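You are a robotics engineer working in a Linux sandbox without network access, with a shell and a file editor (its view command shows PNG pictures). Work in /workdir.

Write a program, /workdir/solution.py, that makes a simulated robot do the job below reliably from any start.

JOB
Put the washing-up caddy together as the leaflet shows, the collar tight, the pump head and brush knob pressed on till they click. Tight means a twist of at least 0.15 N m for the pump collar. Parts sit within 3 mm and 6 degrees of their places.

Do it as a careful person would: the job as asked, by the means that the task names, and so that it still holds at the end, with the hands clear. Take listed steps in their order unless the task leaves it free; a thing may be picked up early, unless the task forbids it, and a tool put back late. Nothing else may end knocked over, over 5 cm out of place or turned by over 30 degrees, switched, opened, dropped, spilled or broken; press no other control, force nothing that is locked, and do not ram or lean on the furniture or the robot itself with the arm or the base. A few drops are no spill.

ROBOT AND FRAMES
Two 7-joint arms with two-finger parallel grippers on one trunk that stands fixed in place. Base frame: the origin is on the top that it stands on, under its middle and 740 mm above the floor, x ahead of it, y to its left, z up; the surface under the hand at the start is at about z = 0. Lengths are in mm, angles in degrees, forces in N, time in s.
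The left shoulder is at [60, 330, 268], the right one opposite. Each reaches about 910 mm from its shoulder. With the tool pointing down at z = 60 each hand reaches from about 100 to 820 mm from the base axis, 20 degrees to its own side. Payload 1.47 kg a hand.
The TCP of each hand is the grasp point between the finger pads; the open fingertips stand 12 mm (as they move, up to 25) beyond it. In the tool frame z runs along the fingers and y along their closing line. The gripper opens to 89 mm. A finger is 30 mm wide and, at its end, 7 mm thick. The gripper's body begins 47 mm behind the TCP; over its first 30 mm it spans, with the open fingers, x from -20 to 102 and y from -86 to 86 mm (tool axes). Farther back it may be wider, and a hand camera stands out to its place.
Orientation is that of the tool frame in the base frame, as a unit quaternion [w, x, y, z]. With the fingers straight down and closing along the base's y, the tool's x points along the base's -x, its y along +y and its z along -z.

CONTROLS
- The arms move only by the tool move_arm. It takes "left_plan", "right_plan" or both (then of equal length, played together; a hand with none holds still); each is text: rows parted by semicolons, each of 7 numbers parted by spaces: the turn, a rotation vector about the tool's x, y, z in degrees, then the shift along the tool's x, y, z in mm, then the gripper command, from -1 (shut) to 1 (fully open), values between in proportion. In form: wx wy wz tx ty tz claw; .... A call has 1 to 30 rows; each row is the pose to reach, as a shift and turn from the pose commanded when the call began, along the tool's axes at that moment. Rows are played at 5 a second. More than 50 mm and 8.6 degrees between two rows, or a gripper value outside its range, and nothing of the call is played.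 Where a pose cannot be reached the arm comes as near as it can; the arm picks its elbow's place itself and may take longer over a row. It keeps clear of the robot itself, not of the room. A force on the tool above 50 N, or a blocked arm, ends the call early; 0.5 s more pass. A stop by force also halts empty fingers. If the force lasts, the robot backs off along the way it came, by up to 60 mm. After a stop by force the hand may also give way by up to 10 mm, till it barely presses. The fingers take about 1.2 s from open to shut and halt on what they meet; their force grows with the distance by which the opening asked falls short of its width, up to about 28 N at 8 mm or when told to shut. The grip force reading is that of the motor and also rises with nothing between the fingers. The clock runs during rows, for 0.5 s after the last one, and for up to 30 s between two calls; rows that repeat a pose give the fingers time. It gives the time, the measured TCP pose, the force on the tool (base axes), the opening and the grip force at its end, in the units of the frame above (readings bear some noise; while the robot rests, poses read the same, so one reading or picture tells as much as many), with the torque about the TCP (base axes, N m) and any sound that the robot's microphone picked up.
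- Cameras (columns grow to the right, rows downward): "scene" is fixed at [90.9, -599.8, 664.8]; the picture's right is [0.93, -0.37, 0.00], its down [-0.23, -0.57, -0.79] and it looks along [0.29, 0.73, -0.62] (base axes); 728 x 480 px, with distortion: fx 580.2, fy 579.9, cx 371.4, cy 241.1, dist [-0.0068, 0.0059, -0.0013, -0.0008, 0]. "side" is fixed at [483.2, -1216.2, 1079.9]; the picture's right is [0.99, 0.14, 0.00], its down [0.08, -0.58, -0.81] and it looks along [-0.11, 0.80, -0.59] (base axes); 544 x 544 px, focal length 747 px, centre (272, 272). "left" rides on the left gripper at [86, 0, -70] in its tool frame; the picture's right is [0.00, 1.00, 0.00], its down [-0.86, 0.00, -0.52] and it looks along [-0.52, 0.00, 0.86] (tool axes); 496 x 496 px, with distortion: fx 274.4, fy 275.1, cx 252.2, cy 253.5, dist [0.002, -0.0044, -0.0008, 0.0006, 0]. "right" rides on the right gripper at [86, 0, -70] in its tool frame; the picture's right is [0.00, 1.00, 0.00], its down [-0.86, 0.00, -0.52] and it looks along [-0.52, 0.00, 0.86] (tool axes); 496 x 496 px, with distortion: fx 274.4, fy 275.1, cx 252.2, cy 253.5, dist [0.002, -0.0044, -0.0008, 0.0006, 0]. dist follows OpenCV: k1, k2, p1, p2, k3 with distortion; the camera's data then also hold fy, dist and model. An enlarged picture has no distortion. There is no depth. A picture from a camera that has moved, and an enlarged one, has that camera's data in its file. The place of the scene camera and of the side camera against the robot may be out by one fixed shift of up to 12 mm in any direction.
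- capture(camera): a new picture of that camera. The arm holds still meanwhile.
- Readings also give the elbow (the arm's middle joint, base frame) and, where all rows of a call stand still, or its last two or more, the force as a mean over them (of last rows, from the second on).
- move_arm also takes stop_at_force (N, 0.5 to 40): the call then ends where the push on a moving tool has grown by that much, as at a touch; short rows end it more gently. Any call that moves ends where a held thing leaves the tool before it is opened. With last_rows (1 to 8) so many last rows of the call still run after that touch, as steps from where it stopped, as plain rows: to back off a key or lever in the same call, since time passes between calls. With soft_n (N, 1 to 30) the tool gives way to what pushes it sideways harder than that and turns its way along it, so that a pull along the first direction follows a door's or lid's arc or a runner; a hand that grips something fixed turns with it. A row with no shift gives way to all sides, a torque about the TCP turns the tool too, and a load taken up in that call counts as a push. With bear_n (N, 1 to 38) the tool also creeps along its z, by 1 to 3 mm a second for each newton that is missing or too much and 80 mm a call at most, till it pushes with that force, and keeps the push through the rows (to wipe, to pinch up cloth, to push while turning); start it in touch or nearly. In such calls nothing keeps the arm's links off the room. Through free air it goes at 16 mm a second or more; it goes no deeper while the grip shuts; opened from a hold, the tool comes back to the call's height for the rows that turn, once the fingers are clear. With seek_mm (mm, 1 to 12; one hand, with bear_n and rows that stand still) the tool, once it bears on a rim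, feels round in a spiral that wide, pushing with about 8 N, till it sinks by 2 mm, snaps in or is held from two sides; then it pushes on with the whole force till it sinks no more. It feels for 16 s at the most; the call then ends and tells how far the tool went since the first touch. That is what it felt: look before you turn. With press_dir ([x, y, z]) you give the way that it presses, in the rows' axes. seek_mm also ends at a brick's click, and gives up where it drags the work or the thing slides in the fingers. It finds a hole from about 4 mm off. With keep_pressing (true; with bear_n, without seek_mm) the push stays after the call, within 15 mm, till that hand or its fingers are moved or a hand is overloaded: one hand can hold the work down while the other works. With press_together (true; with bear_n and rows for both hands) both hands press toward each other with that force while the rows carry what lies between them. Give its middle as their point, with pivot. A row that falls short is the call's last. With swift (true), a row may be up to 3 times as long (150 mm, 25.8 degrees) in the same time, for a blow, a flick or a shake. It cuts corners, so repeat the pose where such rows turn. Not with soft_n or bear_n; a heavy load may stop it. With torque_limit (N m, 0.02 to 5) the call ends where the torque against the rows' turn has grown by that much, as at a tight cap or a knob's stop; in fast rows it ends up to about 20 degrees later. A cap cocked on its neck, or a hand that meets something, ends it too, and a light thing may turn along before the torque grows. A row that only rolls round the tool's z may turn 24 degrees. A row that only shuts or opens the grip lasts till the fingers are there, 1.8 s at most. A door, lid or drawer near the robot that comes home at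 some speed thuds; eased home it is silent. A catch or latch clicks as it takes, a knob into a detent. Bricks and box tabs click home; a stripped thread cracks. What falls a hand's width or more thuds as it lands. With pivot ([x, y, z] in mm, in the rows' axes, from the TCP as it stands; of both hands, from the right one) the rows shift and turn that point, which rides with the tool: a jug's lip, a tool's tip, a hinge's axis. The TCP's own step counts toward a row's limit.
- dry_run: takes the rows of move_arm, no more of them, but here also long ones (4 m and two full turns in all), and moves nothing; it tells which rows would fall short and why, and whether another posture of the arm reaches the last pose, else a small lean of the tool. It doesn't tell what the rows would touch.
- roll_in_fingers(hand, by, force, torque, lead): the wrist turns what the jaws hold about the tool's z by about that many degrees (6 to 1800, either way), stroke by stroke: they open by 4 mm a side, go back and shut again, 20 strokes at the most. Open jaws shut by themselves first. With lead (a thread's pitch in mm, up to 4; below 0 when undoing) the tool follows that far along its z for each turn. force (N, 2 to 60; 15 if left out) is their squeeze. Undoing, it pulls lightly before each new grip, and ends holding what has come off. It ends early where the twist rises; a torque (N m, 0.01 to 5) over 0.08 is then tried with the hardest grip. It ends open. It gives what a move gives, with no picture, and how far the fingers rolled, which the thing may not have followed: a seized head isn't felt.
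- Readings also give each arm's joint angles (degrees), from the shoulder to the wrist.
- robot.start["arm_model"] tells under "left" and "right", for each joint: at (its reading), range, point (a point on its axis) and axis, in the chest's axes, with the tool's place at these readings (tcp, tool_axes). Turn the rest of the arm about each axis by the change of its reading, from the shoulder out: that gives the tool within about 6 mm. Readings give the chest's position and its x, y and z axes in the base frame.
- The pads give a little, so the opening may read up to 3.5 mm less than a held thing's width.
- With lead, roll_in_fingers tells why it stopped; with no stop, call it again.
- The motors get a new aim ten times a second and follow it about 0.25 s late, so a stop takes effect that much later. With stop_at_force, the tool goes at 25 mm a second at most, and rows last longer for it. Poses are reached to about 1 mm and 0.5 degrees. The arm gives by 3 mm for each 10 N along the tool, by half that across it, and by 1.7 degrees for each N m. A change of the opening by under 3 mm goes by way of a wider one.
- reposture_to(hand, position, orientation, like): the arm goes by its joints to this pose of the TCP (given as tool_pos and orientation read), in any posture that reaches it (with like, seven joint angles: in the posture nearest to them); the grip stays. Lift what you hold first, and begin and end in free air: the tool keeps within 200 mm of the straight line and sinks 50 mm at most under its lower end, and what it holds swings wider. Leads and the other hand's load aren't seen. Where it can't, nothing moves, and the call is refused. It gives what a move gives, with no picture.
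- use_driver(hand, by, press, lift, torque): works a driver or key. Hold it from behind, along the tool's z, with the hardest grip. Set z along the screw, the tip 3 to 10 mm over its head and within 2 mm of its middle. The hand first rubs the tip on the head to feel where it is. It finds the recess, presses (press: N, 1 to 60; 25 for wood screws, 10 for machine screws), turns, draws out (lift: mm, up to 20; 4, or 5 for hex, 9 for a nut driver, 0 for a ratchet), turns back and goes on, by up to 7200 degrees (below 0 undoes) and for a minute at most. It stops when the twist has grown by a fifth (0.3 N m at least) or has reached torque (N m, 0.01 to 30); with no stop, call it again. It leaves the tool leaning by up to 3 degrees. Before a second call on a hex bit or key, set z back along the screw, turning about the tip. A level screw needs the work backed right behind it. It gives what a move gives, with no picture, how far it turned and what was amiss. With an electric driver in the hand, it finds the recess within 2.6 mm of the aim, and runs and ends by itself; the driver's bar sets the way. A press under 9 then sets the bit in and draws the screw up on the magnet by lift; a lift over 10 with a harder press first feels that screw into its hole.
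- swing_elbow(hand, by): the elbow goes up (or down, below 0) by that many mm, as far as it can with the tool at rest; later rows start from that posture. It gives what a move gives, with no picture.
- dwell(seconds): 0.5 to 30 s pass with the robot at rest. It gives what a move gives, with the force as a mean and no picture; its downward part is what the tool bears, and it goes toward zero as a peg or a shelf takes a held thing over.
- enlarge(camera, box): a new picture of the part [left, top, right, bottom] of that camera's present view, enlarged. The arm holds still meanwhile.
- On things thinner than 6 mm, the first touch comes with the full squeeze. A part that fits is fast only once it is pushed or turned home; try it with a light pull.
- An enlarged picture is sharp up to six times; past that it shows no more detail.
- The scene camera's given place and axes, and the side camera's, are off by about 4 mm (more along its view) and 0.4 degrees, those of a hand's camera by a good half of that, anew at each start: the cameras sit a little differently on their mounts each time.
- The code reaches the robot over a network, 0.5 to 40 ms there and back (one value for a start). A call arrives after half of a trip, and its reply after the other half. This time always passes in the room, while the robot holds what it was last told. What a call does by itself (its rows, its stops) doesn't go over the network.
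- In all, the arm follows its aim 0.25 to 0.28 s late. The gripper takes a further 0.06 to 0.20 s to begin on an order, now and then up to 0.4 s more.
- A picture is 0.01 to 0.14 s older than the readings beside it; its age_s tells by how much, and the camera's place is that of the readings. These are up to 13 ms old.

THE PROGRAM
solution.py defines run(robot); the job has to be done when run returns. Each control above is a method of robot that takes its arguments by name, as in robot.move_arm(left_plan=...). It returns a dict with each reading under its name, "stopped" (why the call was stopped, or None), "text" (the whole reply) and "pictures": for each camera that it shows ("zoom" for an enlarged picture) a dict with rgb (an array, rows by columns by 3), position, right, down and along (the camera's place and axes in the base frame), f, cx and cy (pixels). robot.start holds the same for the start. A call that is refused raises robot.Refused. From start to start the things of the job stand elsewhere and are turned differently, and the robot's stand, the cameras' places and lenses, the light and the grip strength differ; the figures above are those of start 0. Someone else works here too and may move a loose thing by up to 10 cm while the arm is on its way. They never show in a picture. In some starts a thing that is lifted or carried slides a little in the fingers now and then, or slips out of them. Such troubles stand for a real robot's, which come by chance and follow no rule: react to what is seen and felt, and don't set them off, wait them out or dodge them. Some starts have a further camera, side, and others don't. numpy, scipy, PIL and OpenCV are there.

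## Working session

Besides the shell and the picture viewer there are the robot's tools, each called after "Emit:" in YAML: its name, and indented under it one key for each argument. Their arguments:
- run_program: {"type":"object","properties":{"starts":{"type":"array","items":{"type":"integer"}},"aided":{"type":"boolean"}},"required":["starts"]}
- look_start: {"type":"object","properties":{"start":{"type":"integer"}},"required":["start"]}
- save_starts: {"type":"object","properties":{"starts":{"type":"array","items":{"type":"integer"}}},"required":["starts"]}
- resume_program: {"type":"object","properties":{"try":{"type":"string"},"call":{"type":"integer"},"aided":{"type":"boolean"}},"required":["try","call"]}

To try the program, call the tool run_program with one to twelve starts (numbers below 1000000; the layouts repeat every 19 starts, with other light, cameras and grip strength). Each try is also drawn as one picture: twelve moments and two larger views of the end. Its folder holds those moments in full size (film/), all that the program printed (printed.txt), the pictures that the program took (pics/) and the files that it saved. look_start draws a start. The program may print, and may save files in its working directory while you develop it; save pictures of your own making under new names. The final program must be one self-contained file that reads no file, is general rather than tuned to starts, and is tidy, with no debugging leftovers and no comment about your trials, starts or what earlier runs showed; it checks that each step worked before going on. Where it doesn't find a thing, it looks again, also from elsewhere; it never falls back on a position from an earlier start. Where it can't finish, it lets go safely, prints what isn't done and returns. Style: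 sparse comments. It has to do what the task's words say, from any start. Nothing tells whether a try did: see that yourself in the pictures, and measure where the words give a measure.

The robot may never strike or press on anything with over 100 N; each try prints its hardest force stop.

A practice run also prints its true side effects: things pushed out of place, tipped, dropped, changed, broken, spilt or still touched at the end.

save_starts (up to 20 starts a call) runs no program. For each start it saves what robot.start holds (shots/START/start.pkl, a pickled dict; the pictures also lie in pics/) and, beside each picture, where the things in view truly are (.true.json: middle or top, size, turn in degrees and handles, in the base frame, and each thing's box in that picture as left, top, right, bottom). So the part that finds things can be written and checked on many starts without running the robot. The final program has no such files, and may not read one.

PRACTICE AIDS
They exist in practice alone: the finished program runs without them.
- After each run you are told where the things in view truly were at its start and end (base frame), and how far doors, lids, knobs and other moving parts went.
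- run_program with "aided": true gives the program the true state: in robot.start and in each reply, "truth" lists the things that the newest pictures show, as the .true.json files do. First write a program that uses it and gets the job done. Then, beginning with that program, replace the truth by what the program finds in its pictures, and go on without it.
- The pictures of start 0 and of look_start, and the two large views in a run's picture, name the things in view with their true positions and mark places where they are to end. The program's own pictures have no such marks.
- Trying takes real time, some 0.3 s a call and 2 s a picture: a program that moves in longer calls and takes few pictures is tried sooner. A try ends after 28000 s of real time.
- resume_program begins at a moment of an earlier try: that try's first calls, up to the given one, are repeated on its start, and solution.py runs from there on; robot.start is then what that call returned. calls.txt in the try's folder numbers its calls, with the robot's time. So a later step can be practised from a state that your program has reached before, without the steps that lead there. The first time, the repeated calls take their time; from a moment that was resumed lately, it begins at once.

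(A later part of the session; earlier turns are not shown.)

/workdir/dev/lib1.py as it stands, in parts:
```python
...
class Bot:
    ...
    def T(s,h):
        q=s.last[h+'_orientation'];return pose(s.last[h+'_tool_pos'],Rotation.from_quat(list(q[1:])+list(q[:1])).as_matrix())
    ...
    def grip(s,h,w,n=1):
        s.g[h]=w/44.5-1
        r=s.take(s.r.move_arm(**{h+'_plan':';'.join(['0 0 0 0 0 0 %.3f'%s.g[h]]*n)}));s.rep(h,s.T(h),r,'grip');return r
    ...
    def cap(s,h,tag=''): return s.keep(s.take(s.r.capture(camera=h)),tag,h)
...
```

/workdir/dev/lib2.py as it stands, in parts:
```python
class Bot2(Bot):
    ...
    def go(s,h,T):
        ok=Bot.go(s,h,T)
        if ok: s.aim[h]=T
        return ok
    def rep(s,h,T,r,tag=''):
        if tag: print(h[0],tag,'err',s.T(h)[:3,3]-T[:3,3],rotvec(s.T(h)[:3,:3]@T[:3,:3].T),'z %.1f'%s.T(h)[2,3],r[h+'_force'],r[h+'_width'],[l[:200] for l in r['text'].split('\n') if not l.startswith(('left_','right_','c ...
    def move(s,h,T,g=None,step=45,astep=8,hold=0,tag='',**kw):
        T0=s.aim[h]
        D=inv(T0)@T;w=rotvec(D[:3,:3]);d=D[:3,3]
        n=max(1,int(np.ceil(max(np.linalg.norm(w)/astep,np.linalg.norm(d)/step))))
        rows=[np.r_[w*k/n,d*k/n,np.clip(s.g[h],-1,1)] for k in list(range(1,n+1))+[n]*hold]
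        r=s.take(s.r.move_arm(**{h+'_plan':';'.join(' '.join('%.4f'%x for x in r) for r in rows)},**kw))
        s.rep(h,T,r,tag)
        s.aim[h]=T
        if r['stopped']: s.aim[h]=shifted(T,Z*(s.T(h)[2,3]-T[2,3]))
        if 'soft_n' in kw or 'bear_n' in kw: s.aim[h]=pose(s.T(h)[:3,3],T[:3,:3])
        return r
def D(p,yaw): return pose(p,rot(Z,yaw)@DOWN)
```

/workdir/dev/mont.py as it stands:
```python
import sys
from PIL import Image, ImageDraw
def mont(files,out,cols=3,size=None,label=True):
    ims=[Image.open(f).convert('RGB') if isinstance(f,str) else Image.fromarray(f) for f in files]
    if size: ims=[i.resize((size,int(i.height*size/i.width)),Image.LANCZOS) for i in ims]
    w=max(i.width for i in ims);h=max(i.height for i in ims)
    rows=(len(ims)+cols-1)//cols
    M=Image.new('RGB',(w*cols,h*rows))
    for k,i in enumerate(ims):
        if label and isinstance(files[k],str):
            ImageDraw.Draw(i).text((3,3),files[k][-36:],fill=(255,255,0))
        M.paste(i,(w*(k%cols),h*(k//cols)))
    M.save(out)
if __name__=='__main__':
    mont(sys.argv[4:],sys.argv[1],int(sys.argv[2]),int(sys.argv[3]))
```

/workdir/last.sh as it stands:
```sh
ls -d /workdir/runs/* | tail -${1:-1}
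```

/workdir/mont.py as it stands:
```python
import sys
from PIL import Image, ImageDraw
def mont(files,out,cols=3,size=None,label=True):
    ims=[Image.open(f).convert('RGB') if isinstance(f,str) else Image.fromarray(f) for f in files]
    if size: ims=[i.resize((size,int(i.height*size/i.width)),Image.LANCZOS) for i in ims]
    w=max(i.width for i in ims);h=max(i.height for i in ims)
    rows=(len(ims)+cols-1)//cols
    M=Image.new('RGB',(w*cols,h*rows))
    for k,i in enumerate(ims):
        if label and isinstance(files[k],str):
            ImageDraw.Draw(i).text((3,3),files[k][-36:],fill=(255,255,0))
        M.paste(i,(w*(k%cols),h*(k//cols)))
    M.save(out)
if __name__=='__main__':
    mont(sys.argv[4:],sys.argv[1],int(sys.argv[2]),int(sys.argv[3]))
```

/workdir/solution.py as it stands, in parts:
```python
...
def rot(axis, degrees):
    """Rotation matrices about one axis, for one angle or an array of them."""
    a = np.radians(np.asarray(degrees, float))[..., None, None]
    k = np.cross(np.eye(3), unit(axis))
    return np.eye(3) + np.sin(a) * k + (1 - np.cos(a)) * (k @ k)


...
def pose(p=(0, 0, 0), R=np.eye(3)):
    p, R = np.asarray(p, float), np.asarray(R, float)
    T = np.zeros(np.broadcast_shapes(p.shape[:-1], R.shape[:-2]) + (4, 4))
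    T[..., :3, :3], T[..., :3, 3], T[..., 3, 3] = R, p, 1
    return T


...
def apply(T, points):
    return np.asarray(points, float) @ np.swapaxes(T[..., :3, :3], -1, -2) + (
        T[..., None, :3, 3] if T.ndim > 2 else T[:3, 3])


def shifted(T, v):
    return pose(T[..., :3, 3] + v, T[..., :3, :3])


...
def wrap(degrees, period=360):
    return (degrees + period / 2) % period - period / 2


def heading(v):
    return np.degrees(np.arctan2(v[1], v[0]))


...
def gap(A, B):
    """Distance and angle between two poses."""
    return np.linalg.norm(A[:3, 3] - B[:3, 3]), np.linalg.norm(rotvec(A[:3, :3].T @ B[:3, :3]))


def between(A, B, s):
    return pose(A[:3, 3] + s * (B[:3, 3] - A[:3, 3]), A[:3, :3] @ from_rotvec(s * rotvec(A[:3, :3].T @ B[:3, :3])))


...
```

Emit:
run_program:
  starts: [1]
  aided: true

```text
start 1: the program ran to its end; ended at 83 s after 52 calls; force stops 0; side effects: none; picture: runs/011_start1/film.png
truly, at the start (base frame, mm): caddy base middle [217.0, -26.0, 18.0], turned -170.0 degrees; square soap bottle middle [338.0, 326.0, 62.0], turned -179.0 degrees; soap pump middle [360.0, 230.0, 74.0], turned -90.0 degrees; sponge grate middle [236.0, -219.0, 40.0], turned -86.0 degrees; brush head middle [313.0, -174.0, 44.0], turned -86.0 degrees; cloth rail middle [381.0, -209.0, 67.0], turned 4.0 degrees; pump collar middle [253.0, 193.0, 23.0], turned 91.0 degrees; pump head middle [307.0, 268.0, 26.0], turned 172.0 degrees; brush knob middle [319.0, -253.0, 43.0], turned -86.0 degrees; rail packing middle [301.0, -214.0, 12.0], turned -86.0 degrees; leaflet middle [548.0, 72.0, 133.0], turned -94.0 degrees; yellow baby t-shirt middle [373.0, -429.0, 23.0], its own corners (two of the hem, then the upper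 outer ends) [[429.0, -478.0, 35.0], [277.0, -480.0, 2.0], [359.0, -334.0, 1.0], [448.0, -461.0, 27.0]], the middle of its top edge [440.0, -475.0, 2.0], 25% lying open; pump packing middle [305.0, 270.0, 24.0], turned -90.0 degrees
truly, at the end (base frame, mm): caddy base middle [217.0, -26.0, 18.0], turned -170.0 degrees; square soap bottle middle [338.0, 326.0, 62.0], turned -179.0 degrees; soap pump middle [360.0, 230.0, 74.0], turned -90.0 degrees; sponge grate middle [236.0, -219.0, 40.0], turned -86.0 degrees; brush head middle [313.0, -174.0, 44.0], turned -86.0 degrees; cloth rail middle [381.0, -209.0, 67.0], turned 4.0 degrees; pump collar middle [253.0, 193.0, 23.0], turned 91.0 degrees; pump head middle [307.0, 268.0, 26.0], turned 172.0 degrees; brush knob middle [319.0, -253.0, 43.0], turned -86.0 degrees; rail packing middle [301.0, -214.0, 12.0], turned -86.0 degrees; yellow baby t-shirt middle [373.0, -429.0, 23.0], its own corners (two of the hem, then the upper outer ends) [[429.0, -478.0, 35.0], [277.0, -480.0, 2.0], [359.0, -334.0, 1.0], [448.0, -461.0, 27.0]], the middle of its top edge [440.0, -475.0, 2.0], 25% lying open; pump packing middle [305.0, 270.0, 24.0], turned -90.0 degrees; leaflet middle [548.0, 72.0, 133.0], turned -94.0 degrees; red baby t-shirt middle [373.0, 517.0, 20.0], its own corners (two of the hem, then the upper outer ends) [[329.0, 538.0, 1.0], [361.0, 534.0, 2.0], [311.0, 547.0, 3.0], [403.0, 463.0, 1.0]], the middle of its top edge [380.0, 586.0, 2.0], 28% lying open
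330. -200.  160.] [ 0.    0.4  -0.1  -0.23 -0.11  0.  ] 43.6
[ 330. -200.  300.] [ 0.6  -0.1   0.5  -0.23 -0.23  0.  ] 47.0
[ 330. -200.  160.] [-0.7   0.2  -1.   -0.23 -0.11  0.  ] 50.3
[ 330. -200.  300.] [ 0.7   0.3   0.9  -0.23 -0.23  0.  ] 53.6
hold
[ 330. -200.  160.] [-1.2  -1.5  -1.8  -0.23 -0.11  0.  ] 55.5
[ 330. -200.  300.] [ 0.8  -0.6  -0.1  -0.23 -0.23  0.  ] 57.4
[ 330. -200.  160.] [-0.4   0.5   0.3  -0.23 -0.23  0.  ] 59.3
[ 330. -200.  300.] [ 0.4  -0.5   1.1  -0.11 -0.11  0.  ] 61.3
[ 330. -200.  160.] [-1.5  -0.7  -0.8  -0.11 -0.11 -0.11] 63.2
[ 330. -200.  300.] [ 0.1   1.   -1.6  -0.11  0.    0.  ] 65.1
still
[ 330. -200.  300.] [ 0.2   1.   -1.6  -0.11 -0.11 -0.11] 65.8
[ 330. -200.  300.] [ 0.2   1.   -1.5  -0.11 -0.11 -0.11] 66.5
[ 330. -200.  300.] [ 0.2   1.   -1.5  -0.11 -0.11 -0.11] 67.3
small
[ 330. -200.  300.] [ 0.2   1.   -1.5  -0.11 -0.11 -0.11] 68.0
[ 330. -200.  297.] [ 0.7   0.4  -1.1  -0.11 -0.11 -0.11] 68.7
[ 330. -200.  294.] [ 0.8  -0.4  -0.2  -0.11  0.   -0.11] 69.4
[ 330. -200.  291.] [ 0.6  -0.5  -0.2  -0.11  0.   -0.11] 70.1
[ 330. -200.  288.] [ 0.5  -0.3  -0.3  -0.11  0.   -0.11] 70.8
[ 330. -200.  285.] [ 0.9  -0.1   0.5  -0.11 -0.11 -0.11] 71.6
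r go err [ 0.5 -0.2 -0.2] [-0.11 -0.11  0.  ] z 299.8 [0.6, 0.0, 0.7] 88.6 [] []
    q [  49.  -38.  -17.  136.  -11.   80. -143.] [ 0.37  0.03 -0.25 -0.01 -0.25 -0.11  0.2 ] fk [ 0.21  0.5  -0.05]
[ 330. -200.  300.] [ 0.5  -0.1  -0.7  -0.11  0.   -0.11] 73.1
[ 330. -200.  160.] [-2.    2.2   1.   -0.11  0.11 -0.11] 74.4
r go err [ 0.   0.1 -0.5] [ 0.   -0.23  0.  ] z 279.5 [0.4, 0.3, 0.1] 88.6 [] []
    q [  49.  -38.  -18.  140.  -11.   77. -143.] [ 0.24 -0.16 -0.06  0.13 -0.18 -0.18  0.3 ] fk [0.   0.47 0.43]
[ 330. -200.  280.] [ 0.1   0.1  -0.5  -0.11 -0.11 -0.11] 76.2
[ 330. -200.  160.] [ 1.    1.2   0.4  -0.23  0.11 -0.11] 77.4
r go err [0.3 0.4 0.4] [ 0.   -0.23  0.  ] z 260.4 [0.0, -0.2, 1.1] 88.6 [] []
    q [  48.  -37.  -18.  143.  -11.   74. -143.] [ 0.25 -0.1  -0.09  0.04 -0.19 -0.14  0.3 ] fk [ 0.03  0.2  -0.09]
[ 330. -200.  260.] [ 0.3   0.3   0.1  -0.11 -0.11 -0.11] 79.2
[ 330. -200.  160.] [ 0.   -1.4   2.1  -0.11  0.   -0.11] 80.3
r go err [0.4 0.2 0. ] [ 0.   -0.23 -0.11] z 240.0 [-0.2, -0.1, -0.1] 88.6 [] []
    q [  48.  -37.  -19.  146.  -12.   70. -143.] [ 0.21 -0.02 -0.14 -0.   -0.16 -0.19  0.2 ] fk [0.34 0.32 0.21]
[ 330. -200.  240.] [ 0.4   0.1  -0.2  -0.11 -0.11 -0.11] 82.0
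[ 330. -200.  160.] [-1.7  -0.9   0.1  -0.23  0.11 -0.11] 83.0
```

```bash
cd /workdir; R=$(./last.sh); cut -c1-130 $R/printed.txt | head -36
```

```text
r go err [-0.4  0.2  0. ] [-0.11 -0.34  0.11] z 300.0 [-0.1, -0.3, 0.8] 88.6 [] []
    q [  49.  -38.  -17.  136.  -11.   80. -143.] [-0.33 -0.17  0.35  0.19 -0.05 -0.21  0.  ] fk [ 0.45 -0.25  0.14]
[ 330. -200.  160.] [-1.8   0.2  -0.7   0.    0.23  0.11] 4.3
[ 330. -200.  300.] [-2.7  -0.3  -0.5   0.    0.    0.11] 5.6
[ 330. -200.  160.] [ 1.2   1.2  -0.9  -0.11  0.34  0.  ] 7.0
[ 330. -200.  300.] [-2.5  -0.3   0.1   0.    0.    0.11] 8.3
[ 330. -200.  160.] [-1.2   0.2   1.7   0.    0.23  0.11] 9.6
[ 330. -200.  300.] [-0.6  -0.1  -0.3   0.    0.    0.11] 10.9
[ 330. -200.  160.] [ 2.1  -0.2   0.2  -0.11  0.34  0.11] 12.2
[ 330. -200.  300.] [ 1.   -1.5  -0.1   0.    0.    0.11] 13.6
dwell
[ 331.3 -201.4  300.1]
[250. -20. 300.] [ 0.7  -0.9  -0.1   0.22  0.06  0.02] 18.3
[ 330. -200.  300.] [-0.3   2.5  -0.6   0.11  0.    0.11] 20.6
[250. -20. 300.] [-1.4   0.6   0.6   0.03 -0.11 -0.34] 22.9
[ 330. -200.  300.] [-0.5   2.5   0.   -0.11  0.   -0.11] 25.2
[250. -20. 300.] [-0.8   0.2  -0.1  -0.14  0.08  0.02] 27.4
[ 330. -200.  300.] [ 0.8 -0.6 -0.2  0.   0.   0. ] 29.1
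[250. -20. 300.] [-0.3   1.5  -0.8  -0.44 -0.12  0.02] 30.6
[ 330. -200.  300.] [ 0.8   0.8   0.7  -0.23 -0.23  0.  ] 32.9
slow
[ 330. -200.  160.] [ 0.2   0.9   0.1  -0.23 -0.11  0.  ] 36.2
[ 330. -200.  300.] [ 1.   -0.5  -0.3  -0.23 -0.11  0.  ] 40.3
[ 330. -200.  160.] [ 0.    0.4  -0.1  -0.23 -0.11  0.  ] 43.6
[ 330. -200.  300.] [ 0.6  -0.1   0.5  -0.23 -0.23  0.  ] 47.0
[ 330. -200.  160.] [-0.7   0.2  -1.   -0.23 -0.11  0.  ] 50.3
[ 330. -200.  300.] [ 0.7   0.3   0.9  -0.23 -0.23  0.  ] 53.6
hold
[ 330. -200.  160.] [-1.2  -1.5  -1.8  -0.23 -0.11  0.  ] 55.5
[ 330. -200.  300.] [ 0.8  -0.6  -0.1  -0.23 -0.23  0.  ] 57.4
[ 330. -200.  160.] [-0.4   0.5   0.3  -0.23 -0.23  0.  ] 59.3
[ 330. -200.  300.] [ 0.4  -0.5   1.1  -0.11 -0.11  0.  ] 61.3
[ 330. -200.  160.] [-1.5  -0.7  -0.8  -0.11 -0.11 -0.11] 63.2
[ 330. -200.  300.] [ 0.1   1.   -1.6  -0.11  0.    0.  ] 65.1
still
[ 330. -200.  300.] [ 0.2   1.   -1.6  -0.11 -0.11 -0.11] 65.8
```

```bash
cd /workdir
python3 - <<'E'
s=open('/workdir/dev/lib2.py').read()
s=s.replace("if tag: print(h[0]","if (tag and tag!='grip') or r['stopped']: print(h[0]").replace("'head pan'))],[k for k in r if not k.startswith(('left_','right_','chest','time_s','head pan','text','stopped','pictures','truth'))])","'head pan','right joints','left joints'))])")
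s=s.replace("s.aim[h]=shifted(T,Z*(s.T(h)[2,3]-T[2,3]))","s.aim[h]=min((between(T0,T,x) for x in np.linspace(0,1,300)),key=lambda A:sum(gap(A,s.T(h))))")
open('/workdir/dev/lib2.py','w').write(s)
E
cat > dev/e2.py <<'E'
def run(robot):
    b=Bot2(robot);t=b.truth
    def C(n): return np.array(t[n]['centre'],float)
    B=pose([*C('caddy base')[:2],0],rot(Z,t['caddy base']['yaw']))
    h='right'
    b.move('left',D([400,330,330],0));b.go(h,D([330,-200,300],0))
    def over(p,yaw,z=220,**k): return b.move(h,D([p[0],p[1],z],yaw),**k)
    def down(p,yaw,z,f=8,**k): return b.move(h,D([p[0],p[1],z],yaw),step=4,stop_at_force=f,tag='down',**k)
    def carry(n,dy,w,zg,zc,q,yq):
        for k in range(3):
            b.cap(h);p=C(n);y=0 if dy is None else wrap(t[n]['yaw']+dy-30,180)+30;print(n,t[n]['centre'],t[n]['tilt'])
            over(b.aim[h][:3,3],heading(-b.aim[h][:3,0]),zc);b.grip(h,w);over(p,y,zc);over(p,y,zg+20);over(p,y,zg,step=5,tag='at');b.grip(h,0);over(p,y,zc,step=15)
            if b.last[h+'_width']>1: over(q,yq,zc,step=25)
            if b.last[h+'_width']>1: return
    yb=wrap(t['caddy base']['yaw'],180)
    q=apply(B,[80,-9.3,0]);carry('brush head',None,66,24+43,150,q,60)
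    over(q,60,42+40,tag='hover',step=10);b.cap(h);down(q,60,42+10);down(q,60,42+10,15);b.cap(h);b.grip(h,66);over(q,60,150);b.cap(h)
    carry('brush knob',None,54,24+36,170,q,60)
    over(q,60,36+75,tag='hover',step=10);b.cap(h);down(q,60,36+40,6);b.cap(h);down(q,60,36+40,15);down(q,60,36+40,30);b.cap(h);b.grip(h,54);over(q,60,170);b.cap(h)
    q=apply(B,[30,37.7,0]);yb+=90;carry('cloth rail',90,24,127+14,260,q,yb)
    over(q,yb,137+42,tag='hover',step=10);b.cap(h);down(q,yb,137+5,5);b.cap(h)
    b.move(h,b.aim[h],hold=2,bear_n=10,seek_mm=4,tag='seek');b.cap(h)
    b.grip(h,24);over(q,yb,260);b.cap(h)
E
cat src/10* src/20* dev/lib1.py dev/lib2.py dev/e2.py > solution.py
```

```text
(no output)
```

Emit:
run_program:
  starts: [1,3]
  aided: true

```text
start 1: the program ran to its end; ended at 95 s after 71 calls; force stops 0; side effects: none; picture: runs/012_start1/film.png
truly, at the start (base frame, mm): caddy base middle [217.0, -26.0, 18.0], turned -170.0 degrees; square soap bottle middle [338.0, 326.0, 62.0], turned -179.0 degrees; soap pump middle [360.0, 230.0, 74.0], turned -90.0 degrees; sponge grate middle [236.0, -219.0, 40.0], turned -86.0 degrees; brush head middle [313.0, -174.0, 44.0], turned -86.0 degrees; cloth rail middle [381.0, -209.0, 67.0], turned 4.0 degrees; pump collar middle [253.0, 193.0, 23.0], turned 91.0 degrees; pump head middle [307.0, 268.0, 26.0], turned 172.0 degrees; brush knob middle [319.0, -253.0, 43.0], turned -86.0 degrees; rail packing middle [301.0, -214.0, 12.0], turned -86.0 degrees; leaflet middle [548.0, 72.0, 133.0], turned -94.0 degrees; yellow baby t-shirt middle [373.0, -429.0, 23.0], its own corners (two of the hem, then the upper outer ends) [[429.0, -478.0, 35.0], [277.0, -480.0, 2.0], [359.0, -334.0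, 1.0], [448.0, -461.0, 27.0]], the middle of its top edge [440.0, -475.0, 2.0], 25% lying open; pump packing middle [305.0, 270.0, 24.0], turned -90.0 degrees
truly, at the end (base frame, mm): caddy base middle [217.0, -26.0, 18.0], turned -170.0 degrees; square soap bottle middle [338.0, 326.0, 62.0], turned -179.0 degrees; soap pump middle [360.0, 230.0, 74.0], turned -90.0 degrees; sponge grate middle [236.0, -219.0, 40.0], turned -86.0 degrees; brush head middle [136.0, -31.0, 43.0], turned -22.0 degrees; cloth rail middle [381.0, -209.0, 67.0], turned 4.0 degrees; pump collar middle [253.0, 193.0, 23.0], turned 91.0 degrees; pump head middle [307.0, 268.0, 26.0], turned 172.0 degrees; brush knob middle [136.0, -31.0, 73.0], turned -22.0 degrees; rail packing middle [301.0, -214.0, 12.0], turned -86.0 degrees; pump packing middle [305.0, 270.0, 24.0], turned -90.0 degrees; red baby t-shirt middle [373.0, 517.0, 20.0], its own corners (two of the hem, then the upper outer ends) [[329.0, 538.0, 1.0], [361.0, 534.0, 2.0], [311.0, 547.0, 3.0], [403.0, 463.0, 1.0]], the middle of its top edge [380.0, 586.0, 2.0], 28% lying open; leaflet middle [548.0, 72.0, 133.0], turned -94.0 degrees
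r go err [-0.6  0.1 -0.5] [-0.11 -0.34  0.23] z 299.5 [-0.1, 0.8, 0.5] 88.6 []
    q [  49.  -38.  -17.  136.  -11.   80. -143.] [-0.13 -0.17  0.35  0.29 -0.15 -0.31  0.  ] fk [0.38 0.61 0.04]
brush head [313.0, -174.0, 44.0] 0
r at err [-0.9  0.3 -0.1] [-0.11  0.23  0.23] z 66.9 [1.4, 0.6, 0.0] 66.2 []
r hover err [-0.8   0.03  0.1 ] [ 0.1   0.06 -0.1 ] z 82.1 [0.2, 0.7, -0.1] 46.7 []
r down err [-0.    1.13 25.3 ] [ 0.1   0.06 -0.1 ] z 77.3 [0.3, -0.1, 0.1] 46.7 ["stopped in row 4 (right hand): the force on the tool changed by as much as was asked; the commanded pose now lies on the row's line, as far along as the tool got"]
r down err [-0.    1.33 25.  ] [ 0.3   0.17 -0.1 ] z 77.0 [-0.5, -0.1, 0.3] 46.7 ["stopped in row 3 (right hand): the force on the tool changed by as much as was asked; the commanded pose now lies on the row's line, as far along as the tool got"]
brush knob [319.0, -253.0, 43.0] 0
r at err [0.3 0.9 0.2] [ 0.23 -0.11 -0.11] z 60.2 [0.2, 0.4, 0.3] 53.4 []
r hover err [ 0.2  -0.37 -0.7 ] [-0.2  -0.11  0.  ] z 110.3 [0.2, -0.1, 0.1] 35.6 []
r down err [-0.3  -0.47 28.2 ] [-0.2  -0.11  0.  ] z 104.2 [-0.3, 0.3, 0.9] 35.6 ["stopped in row 4 (right hand): the force on the tool changed by as much as was asked; the commanded pose now lies on the row's line, as far along as the tool got"]
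r down err [ 0.7   1.03 14.9 ] [ 0.06 -0.1   0.  ] z 90.9 [0.0, 0.9, 0.8] 35.6 ['heard: snap', "stopped in row 7 (right hand): the force on the tool changed by as much as was asked; the commanded pose now lies on the row's line, as far along as the tool got"]
r down err [0.8  2.53 9.1 ] [ 0.27 -0.24 -0.16] z 85.1 [0.5, -6.7, 20.6] 35.3 []
cloth rail [381.0, -209.0, 67.0] 0
r at err [ -2.6   1.4 115. ] [-0.17  0.32 -0.44] z 256.0 [0.3, 0.5, -0.2] 24.0 ['right hand out of reach, approached as far as the arm can: row 1 (row 1: joint 2, 7 at its end (1 is at the shoulder); short by 4.0 mm and 0.0 degrees)']
cloth rail [381.0, -209.0, 67.0] 0
r at err [ -3.6   4.1 114.7] [-0.17  0.32 -0.44] z 255.7 [0.4, 1.3, -0.4] 23.7 []
cloth rail [381.0, -209.0, 67.0] 0
r at err [ -3.2   2.7 113.8] [-0.17  0.32 -0.44] z 254.8 [0.1, 0.2, -0.9] 24.3 []
r hover err [ -2.5    5.44 114.3 ] [-0.31 -0.19 -0.43] z 293.3 [-0.2, -0.5, -0.3] 0.1 []
r down err [ -2.1    4.74 113.6 ] [-0.32 -0.03 -0.43] z 255.6 [0.3, -0.1, -0.6] 0.1 []
r seek err [-2.1   5.14 34.4 ] [-0.32 -0.03 -0.43] z 176.4 [-0.2, -0.4, -0.2] 0.1 []

start 3: the program crashed; ended at 72 s after 63 calls; force stops 0; side effects: none; picture: runs/012_start3/film.png
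truly, at the start (base frame, mm): caddy base middle [258.0, 7.0, 18.0], turned -9.0 degrees; square soap bottle middle [351.0, 273.0, 62.0], turned 72.0 degrees; soap pump middle [422.0, 199.0, 74.0], turned -81.0 degrees; sponge grate middle [297.0, -274.0, 40.0], turned -91.0 degrees; brush head middle [377.0, -236.0, 44.0], turned -91.0 degrees; cloth rail middle [441.0, -278.0, 67.0], turned -1.0 degrees; pump collar middle [270.0, 245.0, 23.0], turned 174.0 degrees; pump head middle [488.0, 12.0, 12.0], turned 81.0 degrees; brush knob middle [375.0, -337.0, 43.0], turned 138.0 degrees; rail packing middle [361.0, -276.0, 12.0], turned -91.0 degrees; leaflet middle [615.0, -20.0, 133.0], turned -90.0 degrees; pump packing middle [360.0, 230.0, 24.0], turned -81.0 degrees; yellow baby t-shirt middle [423.0, -479.0, 23.0], its own corners (two of the hem, then the upper outer ends) [[479.0, -528.0, 35.0], [327.0, -530.0, 2.0], [409.0, -384.0, 1.0], [498.0, -511.0, 27.0]], the middle of its top edge [490.0, -525.0, 2.0], 25% lying open
truly, at the end (base frame, mm): caddy base middle [258.0, 7.0, 18.0], turned -9.0 degrees; square soap bottle middle [351.0, 273.0, 62.0], turned 72.0 degrees; soap pump middle [422.0, 199.0, 74.0], turned -81.0 degrees; sponge grate middle [297.0, -274.0, 40.0], turned -91.0 degrees; brush head middle [336.0, -14.0, 43.0], turned -33.0 degrees; cloth rail middle [441.0, -278.0, 67.0], turned -1.0 degrees; pump collar middle [270.0, 245.0, 23.0], turned 174.0 degrees; pump head middle [488.0, 12.0, 12.0], turned 81.0 degrees; brush knob middle [336.0, -14.0, 73.0], turned -164.0 degrees; pump packing middle [360.0, 230.0, 24.0], turned -81.0 degrees; red baby t-shirt middle [423.0, 467.0, 20.0], its own corners (two of the hem, then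 the upper outer ends) [[379.0, 488.0, 1.0], [411.0, 484.0, 2.0], [361.0, 497.0, 3.0], [454.0, 413.0, 1.0]], the middle of its top edge [430.0, 536.0, 2.0], 28% lying open; rail packing middle [361.0, -276.0, 12.0], turned -91.0 degrees; leaflet middle [615.0, -20.0, 133.0], turned -90.0 degrees; yellow baby t-shirt middle [423.0, -479.0, 23.0], its own corners (two of the hem, then the upper outer ends) [[479.0, -528.0, 35.0], [327.0, -530.0, 2.0], [409.0, -384.0, 1.0], [498.0, -511.0, 27.0]], the middle of its top edge [490.0, -525.0, 2.0], 25% lying open
n the tool changed by as much as was asked; the commanded pose now lies on the row's line, as far along as the tool got"]
brush knob [375.0, -337.0, 43.0] 0
r at err [ 0.  -0.6  0.9] [-0.11  0.11  0.11] z 60.9 [-0.3, -1.4, 0.1] 53.7 []
r hover err [ 0.54 -0.6   1.7 ] [-0.1  -0.06 -0.1 ] z 112.7 [0.4, 0.6, 0.4] 35.2 []
r down err [ 0.04  0.4  15.4 ] [-0.1  -0.06 -0.1 ] z 91.4 [-0.6, -0.3, -0.6] 35.0 ['heard: snap', "stopped in row 8 (right hand): the force on the tool changed by as much as was asked; the commanded pose now lies on the row's line, as far along as the tool got"]
r down err [ 0.54  0.1  15.1 ] [-0.14 -0.21 -0.25] z 91.1 [0.1, -0.6, 1.6] 35.0 ["stopped in row 3 (right hand): the force on the tool changed by as much as was asked; the commanded pose now lies on the row's line, as far along as the tool got"]
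r down err [1.74 2.2  9.4 ] [ 0.17 -0.3   0.  ] z 85.4 [-2.5, -3.5, 22.4] 35.0 []
cloth rail [441.0, -278.0, 67.0] 0
r at err [-25.5  60.9 103.1] [-0.16  0.16 -7.19] z 244.1 [0.3, 0.2, 0.2] 24.5 ['right hand out of reach, approached as far as the arm can: row 2 (row 2: joint 2, 7 at its end (1 is at the shoulder); short by 6.0 mm and 0.0 degrees)']
cloth rail [441.0, -278.0, 67.0] 0
r at err [-26.5  59.1 103.7] [-0.08  0.24 -7.19] z 244.7 [-0.3, 0.2, -0.5] 23.9 []
cloth rail [441.0, -278.0, 67.0] 0
r at err [-26.5  61.  104.3] [-0.32  0.17 -7.11] z 245.3 [0.8, -0.5, -0.2] 24.1 []
Traceback (most recent call last):
  File "solution.py", line 279, in run
    over(q,yb,137+42,tag='hover',step=10);b.cap(h);down(q,yb,137+5,5);b.cap(h)
    ~~~~^^^^^^^^^^^^^^^^^^^^^^^^^^^^^^^^^
  File "solution.py", line 265, in over
    def over(p,yaw,z=220,**k): return b.move(h,D([p[0],p[1],z],yaw),**k)
                                      ~~~~~~^^^^^^^^^^^^^^^^^^^^^^^^^^^^
  File "solution.py", line 252, in move
    r=s.take(s.r.move_arm(**{h+'_plan':';'.join(' '.join('%.4f'%x for x in r) for r in rows)},**kw))
             ~~~~~~~~~~~~^^^^^^^^^^^^^^^^^^^^^^^^^^^^^^^^^^^^^^^^^^^^^^^^^^^^^^^^^^^^^^^^^^^^^^^^^^
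Refused: the rows must be a list of 1 to 30 entries
```

```bash
cd /workdir; for R in $(./last.sh 2); do cut -c1-330 $R/printed.txt | sed "s/the force on the tool changed.*//" ; done; python3 mont.py v/a.png 7 280 $(for R in $(./last.sh 2); do ls $R/pics/0*_right.png; done)
```

```text
r go err [-0.6  0.1 -0.5] [-0.11 -0.34  0.23] z 299.5 [-0.1, 0.8, 0.5] 88.6 []
    q [  49.  -38.  -17.  136.  -11.   80. -143.] [-0.13 -0.17  0.35  0.29 -0.15 -0.31  0.  ] fk [0.38 0.61 0.04]
brush head [313.0, -174.0, 44.0] 0
r at err [-0.9  0.3 -0.1] [-0.11  0.23  0.23] z 66.9 [1.4, 0.6, 0.0] 66.2 []
r hover err [-0.8   0.03  0.1 ] [ 0.1   0.06 -0.1 ] z 82.1 [0.2, 0.7, -0.1] 46.7 []
r down err [-0.    1.13 25.3 ] [ 0.1   0.06 -0.1 ] z 77.3 [0.3, -0.1, 0.1] 46.7 ["stopped in row 4 (right hand): 
r down err [-0.    1.33 25.  ] [ 0.3   0.17 -0.1 ] z 77.0 [-0.5, -0.1, 0.3] 46.7 ["stopped in row 3 (right hand): 
brush knob [319.0, -253.0, 43.0] 0
r at err [0.3 0.9 0.2] [ 0.23 -0.11 -0.11] z 60.2 [0.2, 0.4, 0.3] 53.4 []
r hover err [ 0.2  -0.37 -0.7 ] [-0.2  -0.11  0.  ] z 110.3 [0.2, -0.1, 0.1] 35.6 []
r down err [-0.3  -0.47 28.2 ] [-0.2  -0.11  0.  ] z 104.2 [-0.3, 0.3, 0.9] 35.6 ["stopped in row 4 (right hand): 
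r down err [ 0.7   1.03 14.9 ] [ 0.06 -0.1   0.  ] z 90.9 [0.0, 0.9, 0.8] 35.6 ['heard: snap', "stopped in row 7 (right hand): 
r down err [0.8  2.53 9.1 ] [ 0.27 -0.24 -0.16] z 85.1 [0.5, -6.7, 20.6] 35.3 []
cloth rail [381.0, -209.0, 67.0] 0
r at err [ -2.6   1.4 115. ] [-0.17  0.32 -0.44] z 256.0 [0.3, 0.5, -0.2] 24.0 ['right hand out of reach, approached as far as the arm can: row 1 (row 1: joint 2, 7 at its end (1 is at the shoulder); short by 4.0 mm and 0.0 degrees)']
cloth rail [381.0, -209.0, 67.0] 0
r at err [ -3.6   4.1 114.7] [-0.17  0.32 -0.44] z 255.7 [0.4, 1.3, -0.4] 23.7 []
cloth rail [381.0, -209.0, 67.0] 0
r at err [ -3.2   2.7 113.8] [-0.17  0.32 -0.44] z 254.8 [0.1, 0.2, -0.9] 24.3 []
r hover err [ -2.5    5.44 114.3 ] [-0.31 -0.19 -0.43] z 293.3 [-0.2, -0.5, -0.3] 0.1 []
r down err [ -2.1    4.74 113.6 ] [-0.32 -0.03 -0.43] z 255.6 [0.3, -0.1, -0.6] 0.1 []
r seek err [-2.1   5.14 34.4 ] [-0.32 -0.03 -0.43] z 176.4 [-0.2, -0.4, -0.2] 0.1 []
r go err [-0.4 -0.7  0.3] [ 0.   -0.11  0.11] z 300.3 [-0.3, -0.4, 0.7] 88.9 []
    q [  49.  -38.  -17.  136.  -11.   80. -143.] [-0.33  0.02  0.27  0.08  0.05  0.02 -0.2 ] fk [ 0.09  0.25 -0.64]
brush head [377.0, -236.0, 44.0] 0
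r at err [-0.1 -0.5  1. ] [0.   0.   0.11] z 68.0 [0.6, -0.5, -0.3] 66.1 []
r hover err [-0.96 -0.4  -0.9 ] [ 0.06 -0.1  -0.1 ] z 81.1 [0.3, 0.8, 0.1] 46.7 []
r down err [ 0.54 -0.1  15.2 ] [ 0.06 -0.1  -0.1 ] z 67.2 [0.1, 0.0, 0.9] 46.7 ["stopped in row 6 (right hand): 
r down err [ 0.64 -0.1  15.1 ] [-0.04 -0.16 -0.1 ] z 67.1 [-0.2, -0.8, 1.4] 46.7 ["stopped in row 3 (right hand): 
brush knob [375.0, -337.0, 43.0] 0
r at err [ 0.  -0.6  0.9] [-0.11  0.11  0.11] z 60.9 [-0.3, -1.4, 0.1] 53.7 []
r hover err [ 0.54 -0.6   1.7 ] [-0.1  -0.06 -0.1 ] z 112.7 [0.4, 0.6, 0.4] 35.2 []
r down err [ 0.04  0.4  15.4 ] [-0.1  -0.06 -0.1 ] z 91.4 [-0.6, -0.3, -0.6] 35.0 ['heard: snap', "stopped in row 8 (right hand): 
r down err [ 0.54  0.1  15.1 ] [-0.14 -0.21 -0.25] z 91.1 [0.1, -0.6, 1.6] 35.0 ["stopped in row 3 (right hand): 
r down err [1.74 2.2  9.4 ] [ 0.17 -0.3   0.  ] z 85.4 [-2.5, -3.5, 22.4] 35.0 []
cloth rail [441.0, -278.0, 67.0] 0
r at err [-25.5  60.9 103.1] [-0.16  0.16 -7.19] z 244.1 [0.3, 0.2, 0.2] 24.5 ['right hand out of reach, approached as far as the arm can: row 2 (row 2: joint 2, 7 at its end (1 is at the shoulder); short by 6.0 mm and 0.0 degrees)']
cloth rail [441.0, -278.0, 67.0] 0
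r at err [-26.5  59.1 103.7] [-0.08  0.24 -7.19] z 244.7 [-0.3, 0.2, -0.5] 23.9 []
cloth rail [441.0, -278.0, 67.0] 0
r at err [-26.5  61.  104.3] [-0.32  0.17 -7.11] z 245.3 [0.8, -0.5, -0.2] 24.1 []
Traceback (most recent call last):
  File "solution.py", line 279, in run
    over(q,yb,137+42,tag='hover',step=10);b.cap(h);down(q,yb,137+5,5);b.cap(h)
    ~~~~^^^^^^^^^^^^^^^^^^^^^^^^^^^^^^^^^
  File "solution.py", line 265, in over
    def over(p,yaw,z=220,**k): return b.move(h,D([p[0],p[1],z],yaw),**k)
                                      ~~~~~~^^^^^^^^^^^^^^^^^^^^^^^^^^^^
  File "solution.py", line 252, in move
    r=s.take(s.r.move_arm(**{h+'_plan':';'.join(' '.join('%.4f'%x for x in r) for r in rows)},**kw))
             ~~~~~~~~~~~~^^^^^^^^^^^^^^^^^^^^^^^^^^^^^^^^^^^^^^^^^^^^^^^^^^^^^^^^^^^^^^^^^^^^^^^^^^
Refused: the rows must be a list of 1 to 30 entries
```

View /workdir/v/a.png

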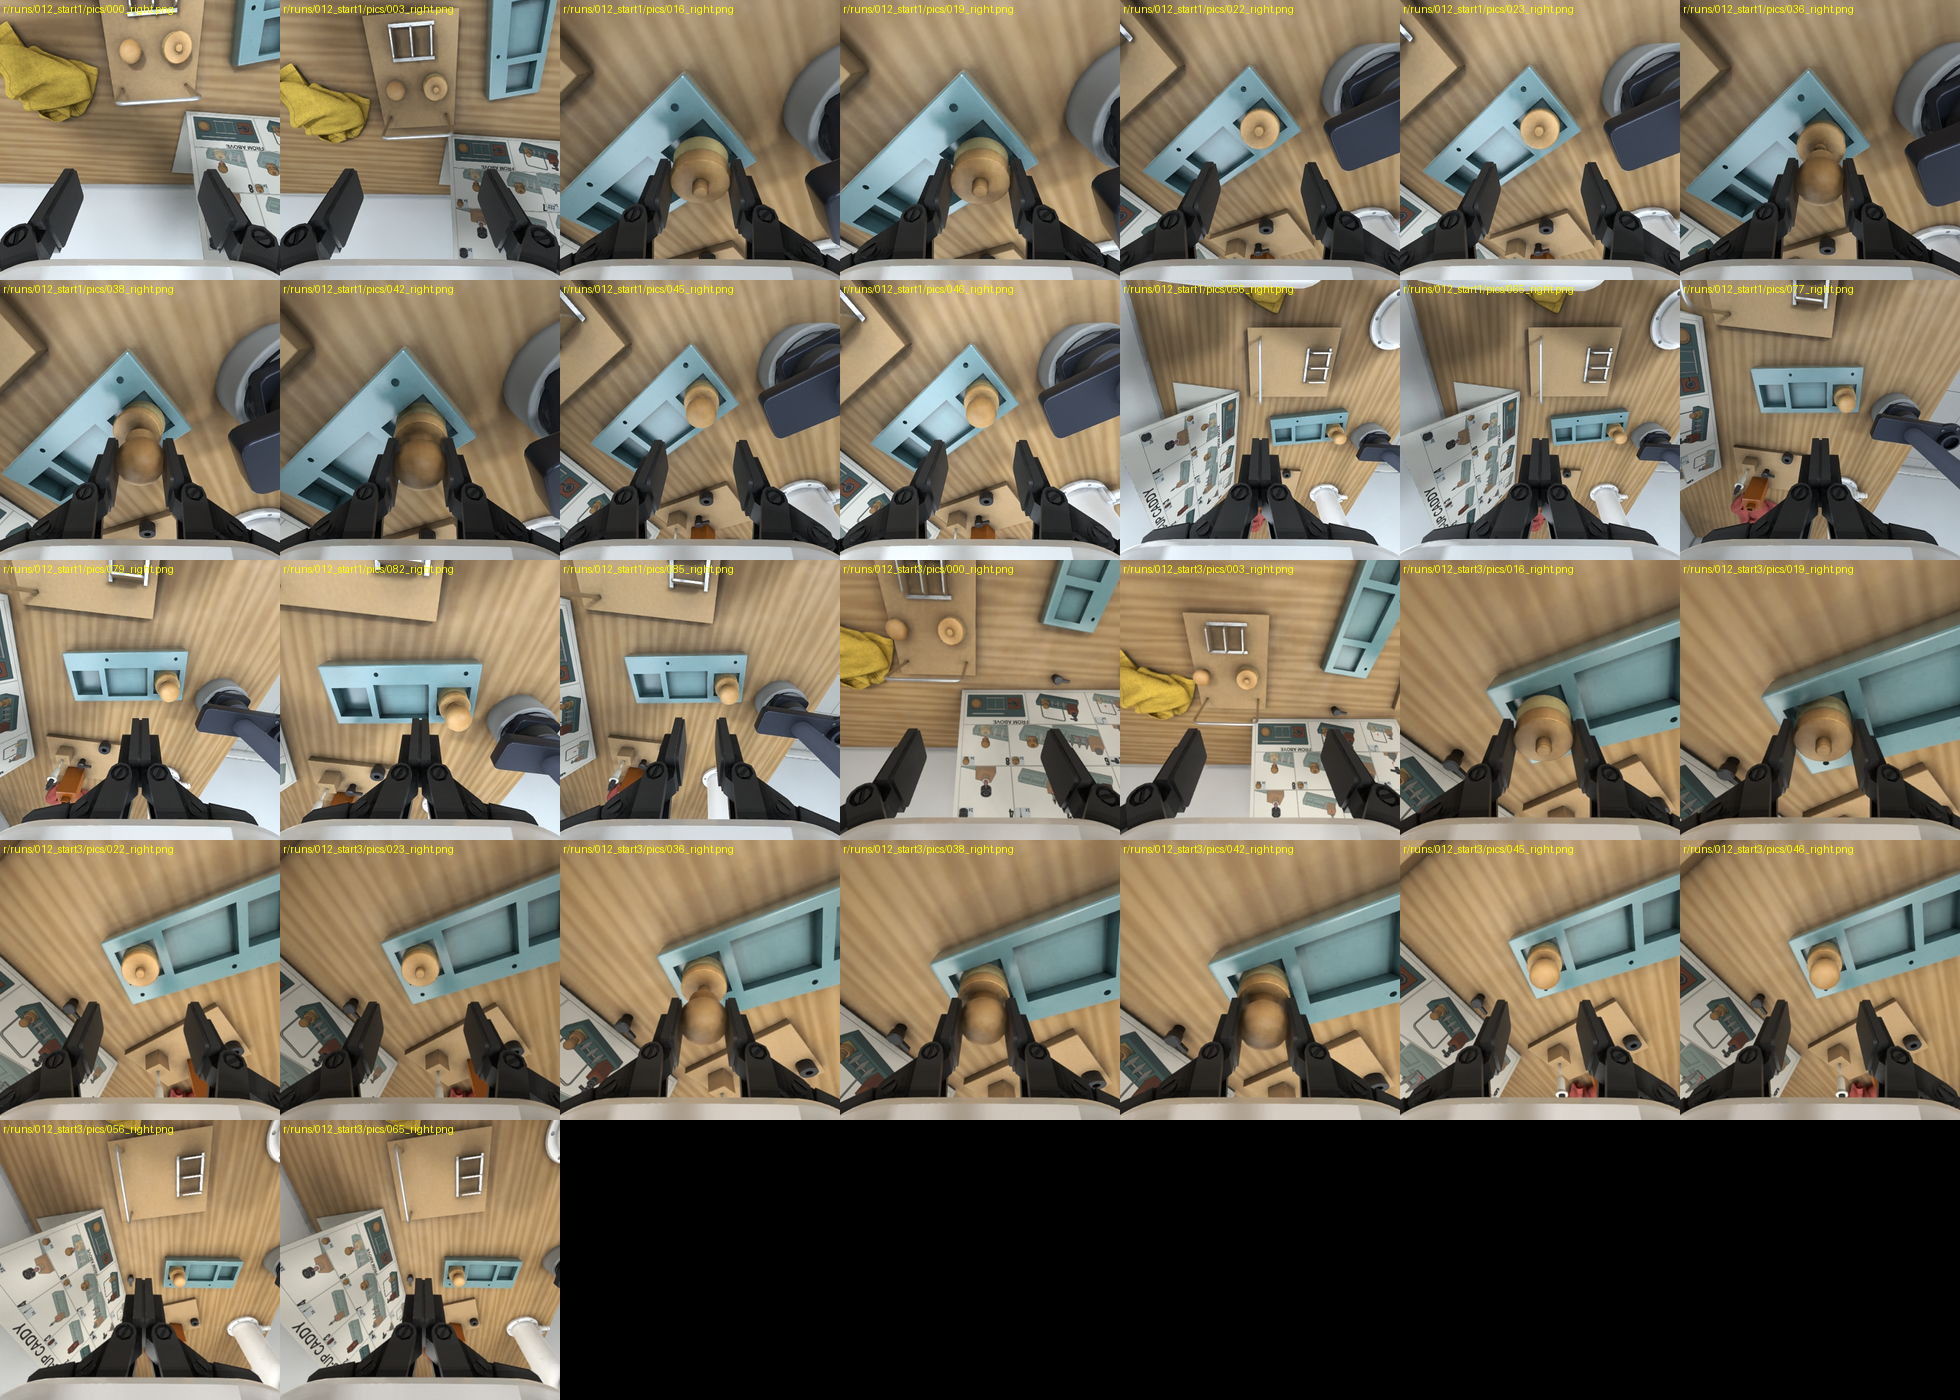

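```bash
cd /workdir
cat dev/meas.py; cat runs/012_start1/pics/077_right.json; python3 mont.py v/a.png 2 900 runs/012_start1/pics/077_right.png runs/012_start1/pics/000_side.png shots/3/pics/000_scene.png shots/11/pics/000_scene.png
```

```text
import sys,json,glob
for f in ('src/10_geom.py','src/20_kin.py','src/30_mesh.py','dev/lib1.py'): exec(open('/workdir/'+f).read())
def load(f):
    d=json.load(open(f[:-4]+'.json'));d['rgb']=cv2.imread(f)[...,::-1].copy();return d
def ortho(p,O,u,v,ext,res=0.25,grid=10):
    a=np.arange(ext[0],ext[1],res);b=np.arange(ext[3],ext[2],-res)
    P=np.asarray(O)+a[None,:,None]*np.asarray(u)+b[:,None,None]*np.asarray(v)
    c=apply(inv(campose(p)),P.reshape(-1,3)).reshape(P.shape)
    im=cv2.remap(p['rgb'],(c[...,0]/c[...,2]*p['f']+p['cx']).astype('f4'),(c[...,1]/c[...,2]*p['f']+p['cy']).astype('f4'),cv2.INTER_CUBIC)
    o=im.copy()
    for x in range(int(np.ceil(ext[0]/grid))*grid,int(ext[1]),grid):
        k=int(round((x-ext[0])/res));cv2.line(o,(k,0),(k,9999),(255,0,255),1);cv2.putText(im,str(x),(k+1,10),0,0.35,(255,255,0));cv2.putText(o,str(x),(k+1,10),0,0.35,(255,255,0))
    for y in range(int(np.ceil(ext[2]/grid))*grid,int(ext[3]),grid):
        k=int(round((ext[3]-y)/res));cv2.line(o,(0,k),(9999,k),(255,0,255),1);cv2.putText(im,str(y),(1,k-1),0,0.35,(255,255,0));cv2.putText(o,str(y),(1,k-1),0,0.35,(255,255,0))
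    return cv2.addWeighted(im,0.7,o,0.3,0)
from mont import mont
{"position": [205.0, -147.7, 364.3], "right": [-0.9862, -0.1658, -0.0009], "down": [-0.1429, 0.8473, 0.5116], "along": [-0.0841, 0.5047, -0.8592], "f": 274.4, "cx": 252.2, "cy": 253.5, "fy": 275.1, "dist": [0.002, -0.0044, -0.0008, 0.0006, 0], "model": "radial", "age_s": 0.028}
```

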